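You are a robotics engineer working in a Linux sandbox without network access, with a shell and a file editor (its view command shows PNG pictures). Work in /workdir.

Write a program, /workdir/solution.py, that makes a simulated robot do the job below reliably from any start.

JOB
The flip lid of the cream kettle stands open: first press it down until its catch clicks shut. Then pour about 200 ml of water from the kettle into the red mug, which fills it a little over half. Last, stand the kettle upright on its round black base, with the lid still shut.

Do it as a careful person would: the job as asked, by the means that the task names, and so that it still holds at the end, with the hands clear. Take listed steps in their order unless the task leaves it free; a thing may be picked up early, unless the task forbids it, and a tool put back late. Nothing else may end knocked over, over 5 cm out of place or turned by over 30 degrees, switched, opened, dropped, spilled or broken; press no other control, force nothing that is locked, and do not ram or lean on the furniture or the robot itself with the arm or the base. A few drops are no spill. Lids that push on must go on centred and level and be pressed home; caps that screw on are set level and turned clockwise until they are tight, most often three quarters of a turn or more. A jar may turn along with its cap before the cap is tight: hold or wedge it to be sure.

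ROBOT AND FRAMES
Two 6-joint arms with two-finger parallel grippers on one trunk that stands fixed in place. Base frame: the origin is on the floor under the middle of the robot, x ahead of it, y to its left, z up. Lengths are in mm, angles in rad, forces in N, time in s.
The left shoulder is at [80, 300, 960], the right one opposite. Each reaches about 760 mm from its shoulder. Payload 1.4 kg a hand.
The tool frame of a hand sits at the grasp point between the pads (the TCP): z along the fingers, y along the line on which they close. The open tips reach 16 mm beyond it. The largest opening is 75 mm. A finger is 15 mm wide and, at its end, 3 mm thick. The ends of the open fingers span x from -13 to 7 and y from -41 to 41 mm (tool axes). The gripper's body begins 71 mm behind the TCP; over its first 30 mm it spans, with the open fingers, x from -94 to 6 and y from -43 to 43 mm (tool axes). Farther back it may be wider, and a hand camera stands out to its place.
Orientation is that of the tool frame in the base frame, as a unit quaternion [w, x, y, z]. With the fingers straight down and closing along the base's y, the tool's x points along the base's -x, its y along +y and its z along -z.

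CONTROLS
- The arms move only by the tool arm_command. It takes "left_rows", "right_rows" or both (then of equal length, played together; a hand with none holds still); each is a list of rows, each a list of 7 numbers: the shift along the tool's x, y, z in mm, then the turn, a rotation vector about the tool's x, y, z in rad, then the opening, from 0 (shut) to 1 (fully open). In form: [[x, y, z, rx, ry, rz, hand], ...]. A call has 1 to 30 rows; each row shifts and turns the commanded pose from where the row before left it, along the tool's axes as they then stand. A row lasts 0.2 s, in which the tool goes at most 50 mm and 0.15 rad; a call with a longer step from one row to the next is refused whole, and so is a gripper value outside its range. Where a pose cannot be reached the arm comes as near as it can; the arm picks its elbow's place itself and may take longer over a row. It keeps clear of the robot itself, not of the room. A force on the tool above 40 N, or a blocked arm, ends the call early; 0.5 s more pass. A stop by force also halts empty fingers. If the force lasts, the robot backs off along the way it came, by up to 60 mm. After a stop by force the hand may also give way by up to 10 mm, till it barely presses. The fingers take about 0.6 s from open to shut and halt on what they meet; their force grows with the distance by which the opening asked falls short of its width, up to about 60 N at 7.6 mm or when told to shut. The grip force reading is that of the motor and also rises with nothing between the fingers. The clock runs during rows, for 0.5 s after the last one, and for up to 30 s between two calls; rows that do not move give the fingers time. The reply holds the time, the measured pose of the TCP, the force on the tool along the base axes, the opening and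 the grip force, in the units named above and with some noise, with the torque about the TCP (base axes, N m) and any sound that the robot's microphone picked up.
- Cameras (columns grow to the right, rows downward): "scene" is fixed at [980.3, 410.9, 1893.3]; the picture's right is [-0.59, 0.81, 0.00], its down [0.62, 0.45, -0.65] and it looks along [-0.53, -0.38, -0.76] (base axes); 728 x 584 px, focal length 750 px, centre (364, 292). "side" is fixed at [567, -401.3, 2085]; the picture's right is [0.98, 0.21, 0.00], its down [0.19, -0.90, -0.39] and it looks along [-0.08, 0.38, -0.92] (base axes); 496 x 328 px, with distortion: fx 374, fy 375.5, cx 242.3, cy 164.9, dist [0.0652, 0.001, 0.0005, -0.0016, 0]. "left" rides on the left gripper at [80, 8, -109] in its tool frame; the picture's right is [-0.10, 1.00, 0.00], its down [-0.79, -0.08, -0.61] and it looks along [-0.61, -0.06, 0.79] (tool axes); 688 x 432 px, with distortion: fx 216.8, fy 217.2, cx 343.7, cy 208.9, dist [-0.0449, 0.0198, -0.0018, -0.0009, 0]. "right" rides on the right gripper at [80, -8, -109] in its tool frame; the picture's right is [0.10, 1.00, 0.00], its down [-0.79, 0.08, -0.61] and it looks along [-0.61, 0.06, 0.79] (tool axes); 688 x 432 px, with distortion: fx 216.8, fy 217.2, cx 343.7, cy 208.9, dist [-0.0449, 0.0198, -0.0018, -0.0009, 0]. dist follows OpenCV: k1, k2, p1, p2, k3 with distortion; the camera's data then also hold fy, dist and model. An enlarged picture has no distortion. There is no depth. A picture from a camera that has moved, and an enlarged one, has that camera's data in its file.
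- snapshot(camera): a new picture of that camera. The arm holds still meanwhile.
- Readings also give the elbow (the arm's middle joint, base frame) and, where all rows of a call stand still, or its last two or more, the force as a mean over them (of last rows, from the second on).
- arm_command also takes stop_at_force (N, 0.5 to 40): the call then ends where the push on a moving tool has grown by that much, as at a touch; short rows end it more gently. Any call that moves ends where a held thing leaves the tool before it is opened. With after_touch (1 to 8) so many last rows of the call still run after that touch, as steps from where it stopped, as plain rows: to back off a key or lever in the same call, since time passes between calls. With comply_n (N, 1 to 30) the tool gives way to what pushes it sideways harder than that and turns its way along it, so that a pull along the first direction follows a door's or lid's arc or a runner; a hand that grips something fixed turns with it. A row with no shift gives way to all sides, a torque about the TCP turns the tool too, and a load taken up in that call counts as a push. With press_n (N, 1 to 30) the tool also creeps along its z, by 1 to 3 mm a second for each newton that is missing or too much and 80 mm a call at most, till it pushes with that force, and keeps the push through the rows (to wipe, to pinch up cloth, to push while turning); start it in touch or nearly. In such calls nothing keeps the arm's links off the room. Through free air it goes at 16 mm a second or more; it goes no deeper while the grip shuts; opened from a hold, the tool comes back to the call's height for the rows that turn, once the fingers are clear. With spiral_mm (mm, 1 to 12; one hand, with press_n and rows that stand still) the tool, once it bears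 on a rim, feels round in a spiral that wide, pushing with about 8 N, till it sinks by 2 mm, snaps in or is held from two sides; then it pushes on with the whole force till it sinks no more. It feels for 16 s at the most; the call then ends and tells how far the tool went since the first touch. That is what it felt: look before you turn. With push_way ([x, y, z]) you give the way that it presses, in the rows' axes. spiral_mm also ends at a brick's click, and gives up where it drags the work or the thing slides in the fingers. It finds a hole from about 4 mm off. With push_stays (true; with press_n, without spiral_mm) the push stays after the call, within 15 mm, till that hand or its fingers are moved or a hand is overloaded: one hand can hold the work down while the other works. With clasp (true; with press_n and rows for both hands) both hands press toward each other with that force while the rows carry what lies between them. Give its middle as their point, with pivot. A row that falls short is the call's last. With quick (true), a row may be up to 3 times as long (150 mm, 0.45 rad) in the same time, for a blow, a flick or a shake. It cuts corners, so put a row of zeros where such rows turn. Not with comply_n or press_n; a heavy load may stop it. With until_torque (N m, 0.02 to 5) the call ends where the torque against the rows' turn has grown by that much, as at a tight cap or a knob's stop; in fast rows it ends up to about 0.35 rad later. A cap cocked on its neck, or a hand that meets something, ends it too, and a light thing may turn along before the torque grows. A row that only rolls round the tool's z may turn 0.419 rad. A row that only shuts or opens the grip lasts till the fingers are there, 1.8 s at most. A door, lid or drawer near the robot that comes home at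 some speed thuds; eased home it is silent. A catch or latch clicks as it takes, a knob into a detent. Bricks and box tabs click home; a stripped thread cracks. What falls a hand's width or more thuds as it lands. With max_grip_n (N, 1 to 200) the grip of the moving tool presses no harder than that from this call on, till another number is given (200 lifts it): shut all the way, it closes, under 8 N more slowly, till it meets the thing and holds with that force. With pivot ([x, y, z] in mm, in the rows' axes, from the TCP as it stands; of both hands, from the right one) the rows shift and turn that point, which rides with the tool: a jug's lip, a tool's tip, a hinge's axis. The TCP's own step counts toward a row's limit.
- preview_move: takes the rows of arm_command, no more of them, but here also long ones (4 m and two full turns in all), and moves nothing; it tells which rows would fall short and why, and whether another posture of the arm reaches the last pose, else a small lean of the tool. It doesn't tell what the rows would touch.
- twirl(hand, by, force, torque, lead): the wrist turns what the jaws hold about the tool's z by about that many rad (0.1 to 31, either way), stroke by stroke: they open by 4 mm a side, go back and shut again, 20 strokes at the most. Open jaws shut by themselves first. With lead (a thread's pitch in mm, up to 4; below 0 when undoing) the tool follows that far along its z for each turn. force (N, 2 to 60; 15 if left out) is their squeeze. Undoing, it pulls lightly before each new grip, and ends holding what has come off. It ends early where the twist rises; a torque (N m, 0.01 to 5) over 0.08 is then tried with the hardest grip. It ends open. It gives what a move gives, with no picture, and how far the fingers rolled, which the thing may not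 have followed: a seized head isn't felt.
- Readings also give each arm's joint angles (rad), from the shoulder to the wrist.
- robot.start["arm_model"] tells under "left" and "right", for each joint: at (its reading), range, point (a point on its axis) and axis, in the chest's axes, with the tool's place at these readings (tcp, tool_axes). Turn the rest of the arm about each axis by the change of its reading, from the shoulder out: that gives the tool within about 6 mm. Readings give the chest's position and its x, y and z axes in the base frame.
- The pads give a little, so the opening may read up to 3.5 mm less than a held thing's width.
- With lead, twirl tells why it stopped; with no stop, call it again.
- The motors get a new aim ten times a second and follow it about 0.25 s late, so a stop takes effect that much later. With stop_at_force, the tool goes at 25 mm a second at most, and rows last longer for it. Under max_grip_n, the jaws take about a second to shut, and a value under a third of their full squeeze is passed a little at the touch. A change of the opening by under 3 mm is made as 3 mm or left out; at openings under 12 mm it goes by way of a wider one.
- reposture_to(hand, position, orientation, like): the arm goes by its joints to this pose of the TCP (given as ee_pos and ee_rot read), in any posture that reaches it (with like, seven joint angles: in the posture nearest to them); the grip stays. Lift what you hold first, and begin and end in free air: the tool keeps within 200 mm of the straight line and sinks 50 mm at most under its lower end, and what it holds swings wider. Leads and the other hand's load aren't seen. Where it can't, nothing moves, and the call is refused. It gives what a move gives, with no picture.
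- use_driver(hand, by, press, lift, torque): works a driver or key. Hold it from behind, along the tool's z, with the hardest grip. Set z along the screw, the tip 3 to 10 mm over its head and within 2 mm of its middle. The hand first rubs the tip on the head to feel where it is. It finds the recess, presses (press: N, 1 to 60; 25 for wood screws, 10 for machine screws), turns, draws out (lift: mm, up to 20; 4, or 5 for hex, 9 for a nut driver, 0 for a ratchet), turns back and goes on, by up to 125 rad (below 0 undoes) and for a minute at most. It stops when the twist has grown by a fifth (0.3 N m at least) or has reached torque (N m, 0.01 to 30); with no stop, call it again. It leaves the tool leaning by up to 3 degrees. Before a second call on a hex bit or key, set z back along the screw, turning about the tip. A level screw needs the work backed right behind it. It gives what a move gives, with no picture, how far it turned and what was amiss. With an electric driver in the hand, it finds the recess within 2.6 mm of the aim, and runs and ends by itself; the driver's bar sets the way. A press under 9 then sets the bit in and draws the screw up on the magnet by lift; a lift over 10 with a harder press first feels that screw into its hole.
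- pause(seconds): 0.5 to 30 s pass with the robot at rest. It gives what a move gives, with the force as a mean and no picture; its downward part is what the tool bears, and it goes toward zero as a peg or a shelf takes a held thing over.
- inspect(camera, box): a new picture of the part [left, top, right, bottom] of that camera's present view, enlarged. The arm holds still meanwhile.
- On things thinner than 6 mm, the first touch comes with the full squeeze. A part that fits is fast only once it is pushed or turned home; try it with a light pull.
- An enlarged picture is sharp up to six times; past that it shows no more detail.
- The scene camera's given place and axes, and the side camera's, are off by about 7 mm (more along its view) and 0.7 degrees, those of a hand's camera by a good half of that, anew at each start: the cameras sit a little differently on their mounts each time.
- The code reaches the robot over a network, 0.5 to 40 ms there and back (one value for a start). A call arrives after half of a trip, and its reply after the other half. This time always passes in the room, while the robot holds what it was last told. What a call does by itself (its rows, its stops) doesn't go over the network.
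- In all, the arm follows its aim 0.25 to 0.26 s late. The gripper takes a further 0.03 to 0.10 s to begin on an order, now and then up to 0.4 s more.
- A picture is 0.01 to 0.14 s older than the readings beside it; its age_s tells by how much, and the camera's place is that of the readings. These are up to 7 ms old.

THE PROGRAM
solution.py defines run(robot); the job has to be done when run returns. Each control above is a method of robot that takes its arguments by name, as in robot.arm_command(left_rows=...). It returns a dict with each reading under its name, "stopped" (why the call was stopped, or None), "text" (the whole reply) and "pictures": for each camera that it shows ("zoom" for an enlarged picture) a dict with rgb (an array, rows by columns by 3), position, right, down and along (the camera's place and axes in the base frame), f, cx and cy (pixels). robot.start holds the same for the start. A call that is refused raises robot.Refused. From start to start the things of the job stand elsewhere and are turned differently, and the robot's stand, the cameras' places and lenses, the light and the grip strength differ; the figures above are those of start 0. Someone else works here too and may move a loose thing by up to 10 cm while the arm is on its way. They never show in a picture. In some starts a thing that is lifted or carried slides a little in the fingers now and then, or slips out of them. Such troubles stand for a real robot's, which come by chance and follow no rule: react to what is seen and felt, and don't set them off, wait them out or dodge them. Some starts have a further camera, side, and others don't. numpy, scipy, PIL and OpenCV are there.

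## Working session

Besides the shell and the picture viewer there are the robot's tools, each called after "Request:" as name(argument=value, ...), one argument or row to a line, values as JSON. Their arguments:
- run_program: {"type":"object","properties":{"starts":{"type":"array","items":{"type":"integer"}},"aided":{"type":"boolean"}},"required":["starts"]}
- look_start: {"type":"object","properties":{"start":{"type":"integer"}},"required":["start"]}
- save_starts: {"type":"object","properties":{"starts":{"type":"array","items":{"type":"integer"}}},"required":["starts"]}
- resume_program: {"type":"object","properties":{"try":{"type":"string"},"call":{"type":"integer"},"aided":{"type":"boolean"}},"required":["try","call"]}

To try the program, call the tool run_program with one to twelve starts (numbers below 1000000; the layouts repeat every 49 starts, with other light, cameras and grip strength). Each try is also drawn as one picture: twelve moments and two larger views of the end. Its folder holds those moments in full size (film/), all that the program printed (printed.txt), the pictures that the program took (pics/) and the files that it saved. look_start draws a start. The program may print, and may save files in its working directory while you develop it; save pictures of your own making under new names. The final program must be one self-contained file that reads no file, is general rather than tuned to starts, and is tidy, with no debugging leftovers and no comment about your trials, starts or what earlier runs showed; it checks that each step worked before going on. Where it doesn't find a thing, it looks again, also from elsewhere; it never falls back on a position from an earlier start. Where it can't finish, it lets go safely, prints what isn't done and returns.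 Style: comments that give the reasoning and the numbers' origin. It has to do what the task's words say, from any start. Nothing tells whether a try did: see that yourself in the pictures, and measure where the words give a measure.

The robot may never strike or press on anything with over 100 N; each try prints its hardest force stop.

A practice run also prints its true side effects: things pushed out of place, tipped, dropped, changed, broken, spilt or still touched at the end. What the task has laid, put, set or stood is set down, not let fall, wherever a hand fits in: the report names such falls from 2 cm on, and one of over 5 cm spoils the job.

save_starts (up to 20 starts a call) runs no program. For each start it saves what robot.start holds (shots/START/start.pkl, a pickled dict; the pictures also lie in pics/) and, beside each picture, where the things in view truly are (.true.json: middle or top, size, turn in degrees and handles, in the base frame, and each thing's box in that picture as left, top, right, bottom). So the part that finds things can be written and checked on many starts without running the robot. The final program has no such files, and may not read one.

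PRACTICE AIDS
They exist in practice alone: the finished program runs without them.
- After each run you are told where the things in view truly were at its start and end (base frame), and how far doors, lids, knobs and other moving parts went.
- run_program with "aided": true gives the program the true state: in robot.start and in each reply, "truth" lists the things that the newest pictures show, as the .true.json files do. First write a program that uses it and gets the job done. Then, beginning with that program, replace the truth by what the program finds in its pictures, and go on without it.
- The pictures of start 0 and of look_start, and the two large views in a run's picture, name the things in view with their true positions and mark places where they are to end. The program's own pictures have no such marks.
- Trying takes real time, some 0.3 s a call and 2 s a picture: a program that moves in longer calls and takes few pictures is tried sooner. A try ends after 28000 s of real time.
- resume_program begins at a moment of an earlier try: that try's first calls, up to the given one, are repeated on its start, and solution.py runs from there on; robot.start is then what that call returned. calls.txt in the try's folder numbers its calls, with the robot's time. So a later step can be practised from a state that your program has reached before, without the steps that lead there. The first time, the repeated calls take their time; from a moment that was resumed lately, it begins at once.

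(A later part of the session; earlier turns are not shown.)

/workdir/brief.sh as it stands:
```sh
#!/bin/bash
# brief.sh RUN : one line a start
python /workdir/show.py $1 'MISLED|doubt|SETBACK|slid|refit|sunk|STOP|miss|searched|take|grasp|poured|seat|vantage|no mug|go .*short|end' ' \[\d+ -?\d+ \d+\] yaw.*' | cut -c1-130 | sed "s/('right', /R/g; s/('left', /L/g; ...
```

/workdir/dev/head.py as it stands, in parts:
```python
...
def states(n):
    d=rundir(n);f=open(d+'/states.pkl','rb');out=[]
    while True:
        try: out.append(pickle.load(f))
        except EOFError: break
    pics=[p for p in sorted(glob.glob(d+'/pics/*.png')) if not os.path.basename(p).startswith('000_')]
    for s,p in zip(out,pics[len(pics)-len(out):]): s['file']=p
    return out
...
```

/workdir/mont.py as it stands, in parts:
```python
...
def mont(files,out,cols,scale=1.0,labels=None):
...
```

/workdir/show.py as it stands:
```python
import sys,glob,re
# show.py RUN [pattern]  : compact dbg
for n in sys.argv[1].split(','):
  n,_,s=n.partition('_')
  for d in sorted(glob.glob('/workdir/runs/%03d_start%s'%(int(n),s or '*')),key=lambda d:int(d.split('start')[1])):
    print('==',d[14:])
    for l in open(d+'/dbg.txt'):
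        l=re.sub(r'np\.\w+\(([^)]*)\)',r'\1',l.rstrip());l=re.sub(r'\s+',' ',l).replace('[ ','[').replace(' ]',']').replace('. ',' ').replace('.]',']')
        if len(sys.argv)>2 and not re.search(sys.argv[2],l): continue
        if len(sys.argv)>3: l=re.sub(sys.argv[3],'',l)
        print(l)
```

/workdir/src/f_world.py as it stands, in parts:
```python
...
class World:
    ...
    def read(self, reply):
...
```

Request:
run_program(
  starts=[70,71,72,73,74,75],
)

```text
start 70: the program ran to its end; ended at 278 s after 274 calls; force stops 0; side effects: none; picture: runs/039_start70/film.png
truly, at the start (base frame, mm): kettle lid middle [621.0, -40.0, 1186.0], turned to 81.8 degrees (shut 0.0, open 82.0); kettle middle [599.0, -38.0, 1028.0], turned -9.0 degrees; mug middle [476.0, -328.0, 977.0], turned -25.0 degrees; kettle base middle [567.0, 213.0, 941.0], turned -156.0 degrees; assembly bench third drawer middle [556.0, 200.0, 762.0], slid to 0.0 (shut 0.0, open 379.0); battery pack middle [542.0, 594.0, 966.0], turned 138.0 degrees; cordless drill pack right latch middle [575.0, 571.0, 1000.0], turned to -0.0 degrees (shut 0.0, open 8.0); bench sponge middle [650.0, -450.0, 945.0]; assembly bench fourth drawer middle [556.0, -400.0, 762.0], slid to 0.0 (shut 0.0, open 379.0)
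truly, at the end (base frame, mm): kettle lid middle [570.0, 211.0, 1145.0], turned to -0.0 degrees (shut 0.0, open 82.0); kettle middle [561.0, 184.0, 1044.0], turned -108.0 degrees; mug middle [476.0, -328.0, 977.0], turned -25.0 degrees; kettle base middle [567.0, 213.0, 941.0], turned -157.0 degrees; kettle switch middle [461.0, 191.0, 968.0], turned to 0.0 degrees (shut 0.0, open 14.0)
truly, parts that move: kettle lid turns from 0 (shut) to 82 (open) degrees: 81.8 at the start, -0 to 81.8 on the way, -0 at the end; assembly bench third drawer slides from 0 (shut) to 379 (open) mm: 0 at the start, 0 to 0 on the way, 0 at the end; cordless drill pack right latch turns from 0 (shut) to 8 (open) degrees: -0 at the start, -0 to -0 on the way, -0 at the end; assembly bench fourth drawer slides from 0 (shut) to 379 (open) mm: 0 at the start, 0 to 0 on the way, 0 at the end; kettle switch turns from 0 (shut) to 14 (open) degrees: 0 at the start, 0 to 0 on the way, 0 at the end; drilling jig clamp turns from 0 (shut) to 90 (open) degrees: -0 at the start, -0 to -0 on the way, -0 at the end; fuse tester test button slides from 0 (shut) to 5 (open) mm: -0 at the start, -0 to -0 on the way, -0 at the end; drilling jig wing screw turns from 0 (shut) to 1440 (open) degrees: 0 at the start, 0 to 0 on the way, 0 at the end
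Done: the mug holds about 202 ml.

start 71: the program ran to its end; ended at 236 s after 260 calls; force stops 0; side effects: none; picture: runs/039_start71/film.png
truly, at the start (base frame, mm): kettle lid middle [511.0, -34.0, 1186.0], turned to 81.8 degrees (shut 0.0, open 82.0); kettle middle [533.0, -34.0, 1028.0], turned 177.0 degrees; mug middle [550.0, -272.0, 977.0], turned -37.0 degrees; kettle base middle [518.0, 192.0, 941.0], turned 42.0 degrees; brass nipple middle [550.0, 328.0, 758.0], turned -90.0 degrees; brass elbow middle [563.0, 258.0, 746.0], turned -90.0 degrees; M12 x 50 hex bolt middle [550.0, 390.0, 757.0], turned -90.0 degrees; kettle switch middle [514.0, 63.0, 952.0], turned to 0.0 degrees (shut 0.0, open 14.0); assembly bench fourth drawer middle [606.0, -400.0, 762.0], slid to 0.0 (shut 0.0, open 379.0); assembly bench third drawer middle [606.0, 200.0, 762.0], slid to 0.0 (shut 0.0, open 379.0); combination spanner middle [680.0, -272.0, 732.0], turned 0.0 degrees; combination spanner middle [680.0, -334.0, 732.0], turned 0.0 degrees; battery pack middle [592.0, 594.0, 966.0], turned 138.0 degrees; combination spanner middle [680.0, -396.0, 732.0], turned 0.0 degrees; bench sponge middle [700.0, -450.0, 945.0]; cordless drill pack right latch middle [625.0, 571.0, 1000.0], turned to -0.0 degrees (shut 0.0, open 8.0)
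truly, at the end (base frame, mm): kettle lid middle [517.0, 189.0, 1145.0], turned to -0.0 degrees (shut 0.0, open 82.0); kettle middle [529.0, 163.0, 1044.0], turned -64.0 degrees; mug middle [550.0, -272.0, 977.0], turned -37.0 degrees; kettle base middle [518.0, 192.0, 941.0], turned 42.0 degrees; kettle switch middle [452.0, 99.0, 968.0], turned to 0.0 degrees (shut 0.0, open 14.0)
truly, parts that move: kettle lid turns from 0 (shut) to 82 (open) degrees: 81.8 at the start, -0 to 81.8 on the way, -0 at the end; kettle switch turns from 0 (shut) to 14 (open) degrees: 0 at the start, 0 to 0 on the way, 0 at the end; assembly bench fourth drawer slides from 0 (shut) to 379 (open) mm: 0 at the start, 0 to 0 on the way, 0 at the end; assembly bench third drawer slides from 0 (shut) to 379 (open) mm: 0 at the start, 0 to 0 on the way, 0 at the end; cordless drill pack right latch turns from 0 (shut) to 8 (open) degrees: -0 at the start, -0 to -0 on the way, -0 at the end; drilling jig clamp turns from 0 (shut) to 90 (open) degrees: -0 at the start, -0 to -0 on the way, -0 at the end; impact driver spindle turns from 0 (shut) to 360 (open) degrees: -0 at the start, -0 to -0 on the way, -0 at the end
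Done: the mug holds about 199 ml.

start 72: the program ran to its end; ended at 1207 s after 589 calls; force stops 0; side effects: kettle tipped; mug3 tipped; kettle on the floor; spilled 360 ml or g; mug3 was pushed out of place; kettle was dropped, not set down; picture: runs/039_start72/film.png
truly, at the start (base frame, mm): kettle lid middle [641.0, -72.0, 1186.0], turned to 81.8 degrees (shut 0.0, open 82.0); kettle middle [619.0, -70.0, 1028.0], turned -7.0 degrees; mug middle [574.0, -354.0, 977.0], turned 3.0 degrees; kettle base middle [561.0, 184.0, 941.0], turned -39.0 degrees; assembly bench third drawer middle [556.0, 200.0, 762.0], slid to 0.0 (shut 0.0, open 379.0); battery pack middle [542.0, 594.0, 966.0], turned 138.0 degrees; cordless drill pack right latch middle [575.0, 571.0, 1000.0], turned to -0.0 degrees (shut 0.0, open 8.0); bench sponge middle [650.0, -450.0, 945.0]; assembly bench fourth drawer middle [556.0, -400.0, 762.0], slid to 0.0 (shut 0.0, open 379.0)
truly, at the end (base frame, mm): kettle lid middle [-47.0, -769.0, 64.0], turned to 82.0 degrees (shut 0.0, open 82.0); kettle middle [104.0, -724.0, 89.0], turned -74.0 degrees; mug middle [563.0, -327.0, 961.0], turned 42.0 degrees; kettle base middle [561.0, 184.0, 941.0], turned -39.0 degrees
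truly, parts that move: kettle lid turns from 0 (shut) to 82 (open) degrees: 81.8 at the start, -0 to 82 on the way, 82 at the end; assembly bench third drawer slides from 0 (shut) to 379 (open) mm: 0 at the start, 0 to 0 on the way, 0 at the end; cordless drill pack right latch turns from 0 (shut) to 8 (open) degrees: -0 at the start, -0 to -0 on the way, -0 at the end; assembly bench fourth drawer slides from 0 (shut) to 379 (open) mm: 0 at the start, 0 to 0 on the way, 0 at the end; kettle switch turns from 0 (shut) to 14 (open) degrees: 0 at the start, 0 to 0 on the way, -0 at the end; drilling jig clamp turns from 0 (shut) to 90 (open) degrees: -0 at the start, -0 to -0 on the way, -0 at the end; drilling jig wing screw turns from 0 (shut) to 1440 (open) degrees: 0 at the start, 0 to 0 on the way, 0 at the end; fuse tester test button slides from 0 (shut) to 5 (open) mm: -0 at the start, -0 to -0 on the way, -0 at the end
Trouble with pouring: the kettle has slipped out of the fingers
Trouble with pouring: can't see the mug
Trouble with pouring: can't see the mug
Trouble with pouring: can't get hold of the kettle's handle
Trouble with pouring: can't get hold of the kettle's handle
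Trouble with pouring: can't get hold of the kettle's handle
Trouble with pouring: can't get hold of the kettle's handle
Trouble with pouring: can't get hold of the kettle's handle
Not done: pouring, standing the kettle on its base, the last check

start 73: the program ran to its end; ended at 388 s after 378 calls; force stops 0; side effects: none; picture: runs/039_start73/film.png
truly, at the start (base frame, mm): kettle lid middle [484.0, -83.0, 1186.0], turned to 81.8 degrees (shut 0.0, open 82.0); kettle middle [467.0, -97.0, 1028.0], turned 39.0 degrees; mug middle [503.0, -327.0, 977.0], turned -153.0 degrees; kettle base middle [493.0, 167.0, 941.0], turned -60.0 degrees; battery pack middle [542.0, 594.0, 966.0], turned 138.0 degrees; assembly bench third drawer middle [556.0, 200.0, 762.0], slid to 0.0 (shut 0.0, open 379.0); cordless drill pack right latch middle [575.0, 571.0, 1000.0], turned to -0.0 degrees (shut 0.0, open 8.0); bench sponge middle [650.0, -450.0, 945.0]; assembly bench fourth drawer middle [556.0, -400.0, 762.0], slid to 0.0 (shut 0.0, open 379.0); kettle switch middle [547.0, -157.0, 952.0], turned to 0.0 degrees (shut 0.0, open 14.0)
truly, at the end (base frame, mm): kettle lid middle [498.0, 168.0, 1145.0], turned to -0.0 degrees (shut 0.0, open 82.0); kettle middle [509.0, 142.0, 1044.0], turned -66.0 degrees; mug middle [503.0, -326.0, 977.0], turned -153.0 degrees; kettle base middle [493.0, 167.0, 941.0], turned -60.0 degrees; kettle switch middle [431.0, 80.0, 968.0], turned to 0.0 degrees (shut 0.0, open 14.0)
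truly, parts that move: kettle lid turns from 0 (shut) to 82 (open) degrees: 81.8 at the start, -0 to 81.8 on the way, -0 at the end; assembly bench third drawer slides from 0 (shut) to 379 (open) mm: 0 at the start, 0 to 0 on the way, 0 at the end; cordless drill pack right latch turns from 0 (shut) to 8 (open) degrees: -0 at the start, -0 to -0 on the way, -0 at the end; assembly bench fourth drawer slides from 0 (shut) to 379 (open) mm: 0 at the start, 0 to 0 on the way, 0 at the end; kettle switch turns from 0 (shut) to 14 (open) degrees: 0 at the start, 0 to 0 on the way, 0 at the end; impact driver spindle turns from 0 (shut) to 360 (open) degrees: -0 at the start, -0 to -0 on the way, -0 at the end; impact driver trigger slides from 0 (shut) to 8 (open) mm: -0 at the start, -0 to -0 on the way, -0 at the end; drilling jig clamp turns from 0 (shut) to 90 (open) degrees: -0 at the start, -0 to -0 on the way, -0 at the end
Trouble with standing the kettle on its base: the kettle doesn't stand in the dish of its base
Trouble with standing the kettle on its base: the kettle doesn't stand in the dish of its base
Done: the mug holds about 204 ml.

start 74: the program ran to its end; ended at 341 s after 338 calls; force stops 0; side effects: none; picture: runs/039_start74/film.png
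truly, at the start (base frame, mm): kettle lid middle [585.0, 37.0, 1186.0], turned to 81.8 degrees (shut 0.0, open 82.0); kettle middle [576.0, 17.0, 1028.0], turned 67.0 degrees; mug middle [581.0, -281.0, 977.0], turned -91.0 degrees; kettle base middle [590.0, 297.0, 941.0], turned 108.0 degrees; brass nipple middle [600.0, 428.0, 758.0], turned -90.0 degrees; assembly bench third drawer middle [656.0, 300.0, 762.0], slid to 0.0 (shut 0.0, open 379.0); assembly bench fourth drawer middle [656.0, -300.0, 762.0], slid to 0.0 (shut 0.0, open 379.0)
truly, at the end (base frame, mm): kettle lid middle [592.0, 305.0, 1145.0], turned to -0.0 degrees (shut 0.0, open 82.0); kettle middle [605.0, 329.0, 1044.0], turned 61.0 degrees; mug middle [581.0, -281.0, 977.0], turned -91.0 degrees; kettle base middle [590.0, 297.0, 941.0], turned 107.0 degrees
truly, parts that move: kettle lid turns from 0 (shut) to 82 (open) degrees: 81.8 at the start, -0 to 81.8 on the way, -0 at the end; assembly bench third drawer slides from 0 (shut) to 379 (open) mm: 0 at the start, 0 to 0 on the way, 0 at the end; assembly bench fourth drawer slides from 0 (shut) to 379 (open) mm: 0 at the start, 0 to 0 on the way, 0 at the end; kettle switch turns from 0 (shut) to 14 (open) degrees: 0 at the start, 0 to 0 on the way, 0 at the end; fuse tester test button slides from 0 (shut) to 5 (open) mm: -0 at the start, -0 to -0 on the way, -0 at the end; drilling jig clamp turns from 0 (shut) to 90 (open) degrees: -0 at the start, -0 to -0 on the way, -0 at the end; cordless drill pack right latch turns from 0 (shut) to 8 (open) degrees: -0 at the start, -0 to -0 on the way, -0 at the end; impact driver spindle turns from 0 (shut) to 360 (open) degrees: -0 at the start, -0 to -0 on the way, -0 at the end
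Done: the mug holds about 194 ml.

start 75: the program ran to its end; ended at 191 s after 215 calls; force stops 0; side effects: none; picture: runs/039_start75/film.png
truly, at the start (base frame, mm): kettle lid middle [480.0, -81.0, 1186.0], turned to 81.8 degrees (shut 0.0, open 82.0); kettle middle [502.0, -83.0, 1028.0], turned 174.0 degrees; mug middle [532.0, -370.0, 977.0], turned -128.0 degrees; kettle base middle [582.0, 169.0, 941.0], turned 110.0 degrees; kettle switch middle [487.0, 16.0, 952.0], turned to 0.0 degrees (shut 0.0, open 14.0); battery pack middle [542.0, 594.0, 966.0], turned 138.0 degrees; assembly bench third drawer middle [556.0, 200.0, 762.0], slid to 0.0 (shut 0.0, open 379.0); cordless drill pack right latch middle [575.0, 571.0, 1000.0], turned to -0.0 degrees (shut 0.0, open 8.0); bench sponge middle [650.0, -450.0, 945.0]; assembly bench fourth drawer middle [556.0, -400.0, 762.0], slid to 0.0 (shut 0.0, open 379.0)
truly, at the end (base frame, mm): kettle lid middle [580.0, 170.0, 1145.0], turned to -0.0 degrees (shut 0.0, open 82.0); kettle middle [582.0, 142.0, 1044.0], turned -85.0 degrees; mug middle [532.0, -370.0, 977.0], turned -128.0 degrees; kettle base middle [582.0, 169.0, 941.0], turned 110.0 degrees; kettle switch middle [488.0, 110.0, 968.0], turned to 0.0 degrees (shut 0.0, open 14.0)
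truly, parts that move: kettle lid turns from 0 (shut) to 82 (open) degrees: 81.8 at the start, -0 to 81.8 on the way, -0 at the end; kettle switch turns from 0 (shut) to 14 (open) degrees: 0 at the start, 0 to 0 on the way, 0 at the end; assembly bench third drawer slides from 0 (shut) to 379 (open) mm: 0 at the start, 0 to 0 on the way, 0 at the end; cordless drill pack right latch turns from 0 (shut) to 8 (open) degrees: -0 at the start, -0 to -0 on the way, -0 at the end; assembly bench fourth drawer slides from 0 (shut) to 379 (open) mm: 0 at the start, 0 to 0 on the way, 0 at the end; drilling jig clamp turns from 0 (shut) to 90 (open) degrees: -0 at the start, -0 to -0 on the way, -0 at the end; fuse tester test button slides from 0 (shut) to 5 (open) mm: -0 at the start, -0 to -0 on the way, -0 at the end; drilling jig wing screw turns from 0 (shut) to 1440 (open) degrees: 0 at the start, 0 to 0 on the way, 0 at the end
Done: the mug holds about 198 ml.
```

```bash
cd /workdir && python show.py 39_72 | cut -c1-190 | head -60; ./brief.sh 39_70,39_71,39_73,39_74,39_75 | sed 's/seated? /s?/g' | cut -c1-1700
```

```text
== 039_start72
3 16s found [584 -60 930] yaw -7.0 tilt 0.1 side 0.1
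3 16s MISLED lid kettle [7 -72 0]
3 16s lid plan 77 right False [0.87 0.5 0] [0.5 -0.87 -0]
5 22s miss scene kettle [391 0.07 0.81]
5 22s refit True
7 23s approach ['kettle'] [591 -71 930] yaw -7.2 tilt -0.1 side -0.1
7 23s swept click=False [591 -71 930] yaw -7.2 tilt -0.1 side -0.1
9 28s lid plan 71 right False [0.64 0.77 0] [0.77 -0.64 -0]
13 36s approach ['kettle'] [593 -72 930] yaw -7.3 tilt -0.1 side -0.2
17 42s heard: : click
18 43s swept click=True [593 -72 930] yaw -7.3 tilt -0.0 side 0.0
19 43s lid edges 49 0
21 43s take ('right', 1) now -36.16 ('right', 30, -50)
25 50s approach ['kettle'] [594 -70 930] yaw -8.6 tilt -0.0 side 0.1
34 57s pinch w 21.8 [594 -70 930] yaw -8.6 tilt -0.0 side 0.1
40 64s spun [595 -62 930] yaw -55.3 tilt 0.0 side 0.1
41 64s take ('right', 1) now 1.00 False
41 64s MISLED grasp kettle [20 -59 0]
43 69s miss scene kettle [162 0.14 0.4]
43 69s refit True
43 69s miss scene mug [107 0.43 8.07]
43 69s refit True
45 71s approach ['kettle'] [596 -67 930] yaw -55.2 tilt 0.0 side 0.1
46 71s take ('right', 1) now 0.70 False
48 73s miss scene mug [113 0.07 0.26]
48 73s refit False
48 73s searched scene mug False
50 76s approach ['kettle'] [597 -67 930] yaw -55.2 tilt -0.1 side 0.2
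71 90s grasp w 20.3 slid -2 [598 -69 930] yaw -55.3 tilt -0.1 side 0.0 grip [-1.6 4.8 1 0.5 -0.7 0.6]
72 90s miss scene mug [112 0.05 0.05]
72 90s refit False
72 90s searched scene mug False
74 93s miss scene mug [112 0.07 0.06]
74 93s refit False
74 93s searched scene mug False
79 99s miss scene mug [112 0.06 0.09]
79 99s refit False
79 99s searched scene mug False
84 105s miss scene mug [112 0.04 0.02]
84 105s refit False
84 105s searched scene mug False
87 111s MISLED mug mug [-44 -39 0]
87 111s pour 0.152 204.0
88 118s STOP right stopped in row 30 (right hand): the held thing left the tool; the commanded pose is now the measured one stopped in row 30 (right hand): the held thing left the tool; the 
89 119s heard: : click
89 119s dq [0.1 0 0 0.1 0.1 0] model [0 2.9 3.2 8.6 0.8 0.1] q [-4 -7 92 10 -71 -57]
89 119s SETBACK the kettle has slipped out of the fingers
90 120s heard: : thud
94 123s miss scene kettle [333 0.18 5.97]
94 123s refit False
94 123s searched scene kettle False
96 128s miss right kettle [244 0.26 9.66]
96 128s refit False
96 128s searched right kettle False
96 128s let go [340 -491 1119] yaw -158.1 tilt 55.5 side 5.4
99 137s miss scene kettle [320 0.17 4]
99 137s refit False
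99 137s searched scene kettle False
103 144s miss left mug [100 0.31 21.6]
== 039_start70|MISLED lid kettle [11 -91 0]|miss scene kettle [287 0.08 0.03]|refit False|searched scene kettle True [567 -32]|take R1) x R55, -70)|take R1) 1.00 False|MISLED grasp kettle [-53 16 0]|miss scene kettle [262 0.11 0.1]|refit True|take R1) 0.70 False|w 20.1 slid -5|MISLED mug mug [84 14 0]|vantage 93 18|miss left mug [115 0.08 0.36]|refit False|searched left mug True [466 -320]|vantage 139 18|poured left 202 203|seat [272.8 666 -116]|take L1) 1.00 False|go right spread 0.3 short 0 [[30.0, 44.0], [307.0, 106.0]]|w 20.1 slid -6|seat [92.7 254.8 16.5]|MISLED base base [-55 9 0]|miss scene base [54 0.17 0.16]|refit True|seat [57.1 -5.6 -3.5]|seat [5.2 1.1 2.6]|s?[6.5 1.3 1.3] lean 0.7 True|seat [-0.6 0.8 1.6]|s?[-0.2 0.6 0.6] lean 0.7 True|end [-0.9 2.7 0.9]|s?[-0.9 1.8 0.5] lean 0.0 False
== 039_start71|MISLED lid kettle [47 -37 0]|miss scene kettle [400 0.09 0.55]|refit True|take R1) x R20, 55)|take R1) 0.23 R-15, 15)|take R1) 0.67 False|MISLED grasp kettle [44 -36 0]|miss scene kettle [262 0.11 0.08]|refit True|miss right mug [65 0.45 0.69]|refit False|take R1) 0.46 False|miss scene kettle [263 0.23 1.84]|refit True|miss right mug [71 0.42 1.75]|refit False|w 20.0 slid -8|MISLED mug mug [72 -8 0]|miss scene mug [99 0.1 0.05]|refit True|poured scene 199 199|seat [133.4 589.9 -109.5]|MISLED base base [63 23 0]|miss scene base [119 0.09 0.04]|refit True|miss right mug [69 0.45 1.43]|refit False|take L1) 0.84 False|go right spread 0.6 short -0 [[33.0, 40.0], [298.0, 107.0]]|miss left mug [81 0.47 1.39]|refit True|w 20.4 slid -6|seat [14.7 176.2 16]|seat [2.3 -0.1 1.7]|s?[3 0.4 2.1] lean 0.4 True|end [2.4 0.2 1.6]|s?[2.4 0.3 1.6] lean 0.3 False
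== 039_start73|MISLED lid kettle [60 7 0]|miss scene kettle [253 0.06 0.15]|refit True|take R1) x R80, -110)|take R1) 0.17 R15, -35)|take R1) 1.00 False|MISLED grasp kettle [56 2 0]|miss scene kettle [214 0.1 0.11]|refit True|take R1) 0.70 False|miss scene kettle [241 0.13 1.02]|refit False|searched scene kettle True [463 -135]|take R1) 0.40|w 19.9 slid -4|MISLED mug mug [-8 -83 0]|vantage 40 18|miss left mug [126 0 0.02]|refit False|searched left mug True [530 -319]|vantage 98 18|poured left 204 198|seat [144.3 610.1 -113.6]|MISLED base base [-22 90 0]|seat [7.9 -2.9 -4.7]|s?[7.4 -2.3 -5] lean 0.9 True|seat [-2.4 3.4 -4.7]|s?[-2.9 3.7 -5.3] lean 0.3 True|seat [-2.2 2.2 -4.6]|s?[-2.8 2.7 -5.6] lean 0.3 True|seat [-0 -2.2 -4.8]|s?[-0.6 -2.2 -5.8] lean 0.1 True|seat [-1.1 -3.5 -4.7]|s?[-1.1 -3.2 -6.1] lean 0.6 True|miss scene base [50 0.24 0.02]|refit True|end [7.5 16.2 -5.5]|miss scene base [47 0.4 9.21]|refit False|s?[7.3 15.3 -5.6] lean 0.1 False|SETBACK the kettle doesn't stand in the dish of its base|seat [7.9 16.2 -5.6]|s?[10.9 21 -5.6] lean 0.1 False|miss scene base [48 0.48 1.4]|refit True|take L1) 0.20|w 20.3 slid -5|seat [9.5 18.1 -5.5]|s?[8 17.4 -6.4] lean 0.9 True|seat [-8.2 -10.1 -4.7]|s?[-8.7 -10.6 -6.2] lean 0.3 True|seat [-2.3 -5.7 -4.9]|s?[-2.6 -6 -6] lean 0.4 True|seat [-0.4 -1.6 -5.1]|s?[-0.7 -1.5 -5.9] lean 0.5 True|seat [2.4 -1.3 -6.6]|s?[2.1 -1.5 -7.1] lean 0.6 True|miss scene kettle [253 0.39 24.1]|refit False|searched scene kettle True [489 274]|miss scene base [53 0.42 0.99]|refit False|searched scene base True [504 165]|go left spread 0.45 short 0 [[-3.0, 45.0], [177.0, 108.0]]|end [18 -101.4 -2.5]|SETBACK the kettle doesn't stand in the dish of it
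== 039_start74|MISLED lid kettle [47 -31 0]|miss scene kettle [341 0.1 0.63]|refit True|take R1) x R80, -95)|take R1) x R55, -65)|take R1) 1.00 False|MISLED grasp kettle [44 53 0]|miss scene kettle [321 0.1 0.8]|refit True|take R1) 0.70 False|w 20.1 slid -3|MISLED mug mug [25 55 0]|miss scene mug [81 0.01 0]|refit True|poured scene 194 193|seat [164.6 697.8 -107.3]|take L-1) x R85, -110)|go right spread 0.6 short -0 [[25.0, 37.0], [39.0, 95.0]]|take L-1) x R10, -30)|take L-1) 1.00 False|w 20.1 slid -4|seat [64.8 340.9 15.8]|MISLED base base [39 -90 0]|seat [-0.2 -0.5 -10]|miss scene base [75 0.08 0.32]|refit False|s?[0.2 -1.5 -8.9] lean 1.6 True|miss scene base [75 0.47 0.21]|refit False|searched scene base False|seat [-3 3.8 -9.3]|miss scene base [75 0.09 1.02]|refit False|s?[-2.7 3 -8.6] lean 1.5 True|seat [-6.1 4.7 -10]|miss scene base [71 0.18 5.56]|refit False|s?[-5.8 3.6 -9.1] lean 1.7 True|miss scene base [75 0.49 0.05]|refit False|searched scene base False|seat [1 1 -7.7]|miss scene base [75 0.09 0.04]|refit False|s?[1.3 0.5 -7.5] lean 1.4 True|miss scene base [75 0.41 7.04]|refit False|searched scene base True [625 229]|seat [-5.8 14.5 -7.4]|miss scene base [76 0.33 0.34]|refit False|s?[-5.6 13.9 -7.2] lean 1.1 True|miss scene base [76 0.36 0.03]|refit False|searched scene base True [614 256]|seat [-5.3 17.9 -6.6]|miss scene base [75 0.33 0.57]|refit False|s?[-5 17.5 -6.6] lean 1.2 True|miss scene base [76 0.22 0.06]|refit True|seat [-10.7 26.3 -7.5]|seat [-2.3 -0.1 -3.8]|s?[-1.9 -1.5 -3.2] lean 0.6 True|end [-1.2 -1.3 -1.4]|s?[-1.1 -1.7 -1.6] lean 0.4 False
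== 039_start75|MISLED lid kettle [34 -74 0]|miss scene kettle [357 0.07 0.52]|refit True|miss right mug [57 0.47 1.33]|refit False|take R1) x R-25, 75)|take R1) 1.00 False|MISLED grasp kettle [77 21 0]|miss scene kettle [295 0.04 0.07]|refit True|take R1) 0.70 False|miss right kettle [241 0.37 2.84]|refit True|miss right mug [83 0.39 2.07]|refit False|w 20.2 slid -4|MISLED mug mug [31 75 0]|miss scene mug [95 0 0]|refit True|poured scene 198 195|seat [214.2 630 -108.2]|seat [0.6 -4 2.1]|s?[1 -4.2 0.9] lean 0.4 True|end [0.4 -4 0.8]|s?[0.7 -4.3 0.5] lean 0.3 FalseException ignored on flushing sys.stdout:
BrokenPipeError: [Errno 32] Broken pipe
```

View /workdir/runs/039_start72/film.png

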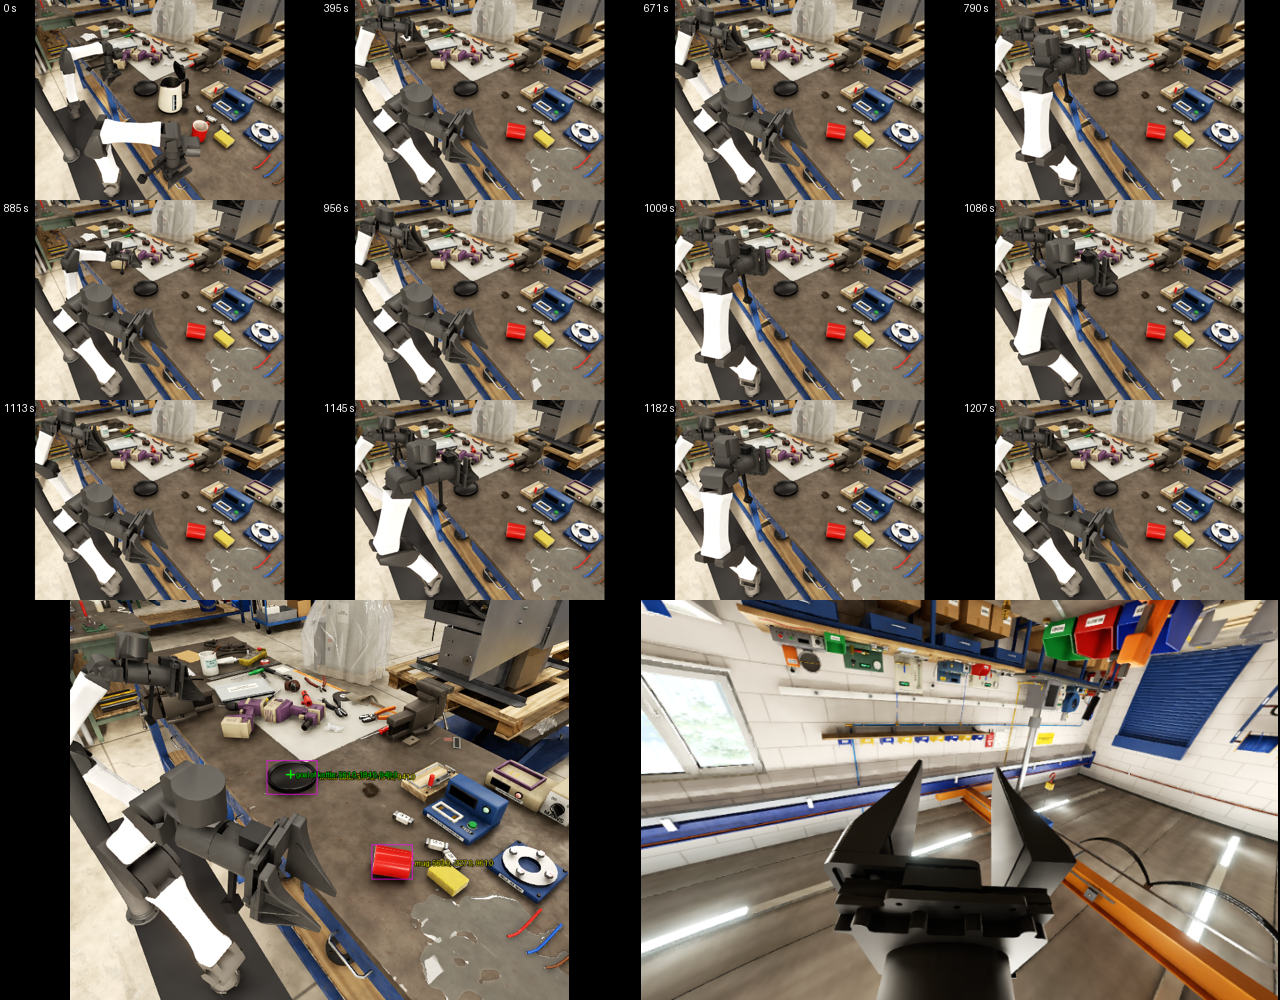

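```bash
cd /workdir && cat > t.py <<'E'
exec(open('dev/head.py').read())
S=states('39_72')
sel=[s for s in S if s['calls'] in (42,47,70,71,83,84,85,86,93)]
print([(s['calls'],s['camera']) for s in sel])
mont([s['file'] for s in sel][:8],'v/a.png',4,0.55)
E
python t.py; sed -n 86,93p runs/039_start72/calls.txt
```

```text
[(42, 'scene'), (47, 'scene'), (70, 'right'), (71, 'scene'), (83, 'scene'), (85, 'left'), (93, 'scene')]
86 108.7 s snapshot
87 111.1 s arm_command
88 117.9 s arm_command
89 118.9 s pause
90 119.9 s pause
91 120.7 s arm_command
92 121.8 s arm_command
93 123.3 s arm_command
```

View /workdir/v/a.png

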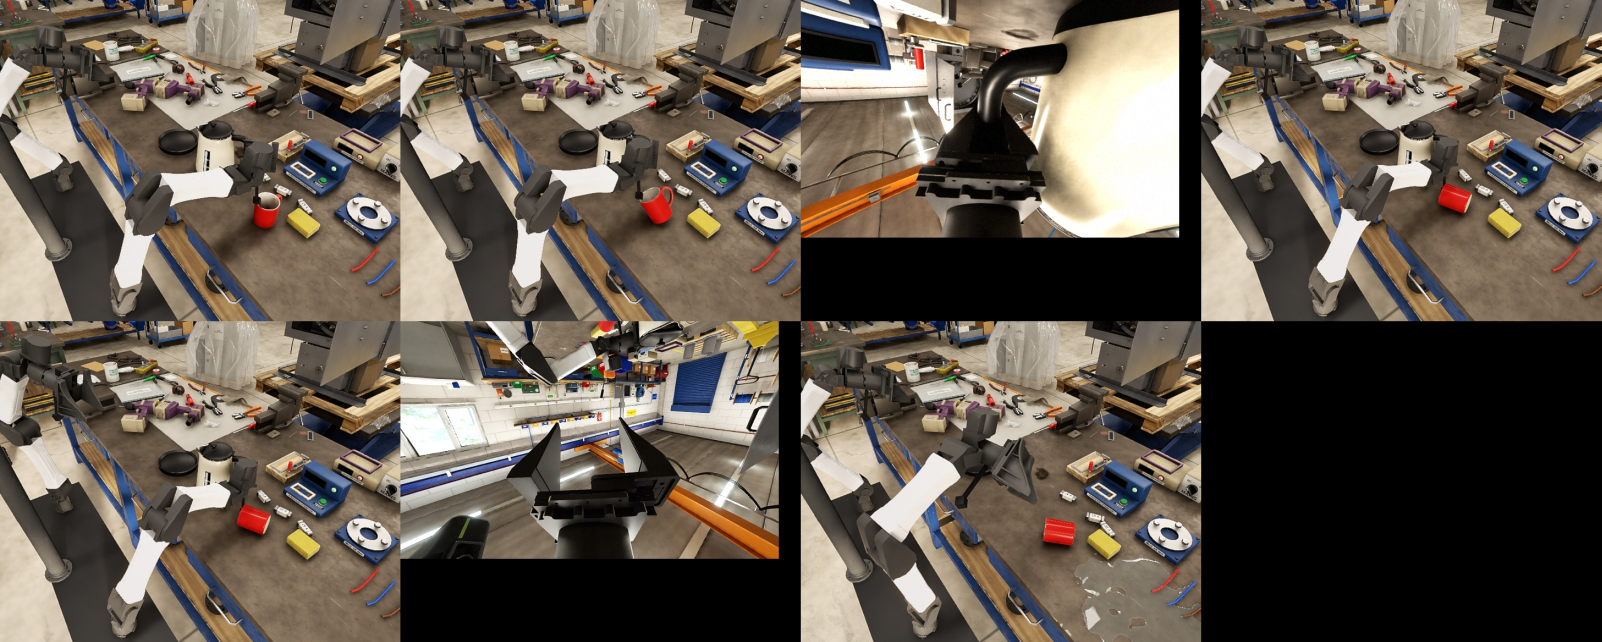

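```bash
cd /workdir && ls && wc -l src/*.py && cat build.py
```

```text
brief.sh
build.py
dev
mont.py
pics
runs
shots
show.py
solution.py
src
start0
summ.py
t.py
v
   93 src/a_geom.py
  117 src/b_arm.py
   95 src/c_shapes.py
  229 src/d_vision.py
   31 src/e_room.py
  266 src/f_world.py
  141 src/g_motion.py
  777 src/h_job.py
 1749 total
import sys,glob,re
src=''.join(open(f).read() for f in sorted(glob.glob('/workdir/src/[a-z]_*.py')))
if 'final' in sys.argv:
    src=''.join(l for l in src.splitlines(True) if not l.rstrip().endswith('#D'))
else:
    src+='\n\n'+open('/workdir/dev/dbg.py').read()+''.join(open(f).read() for f in sys.argv[1:])
open('/workdir/solution.py','w').write(src);compile(src,'solution.py','exec');print(len(src.splitlines()),'lines')
```

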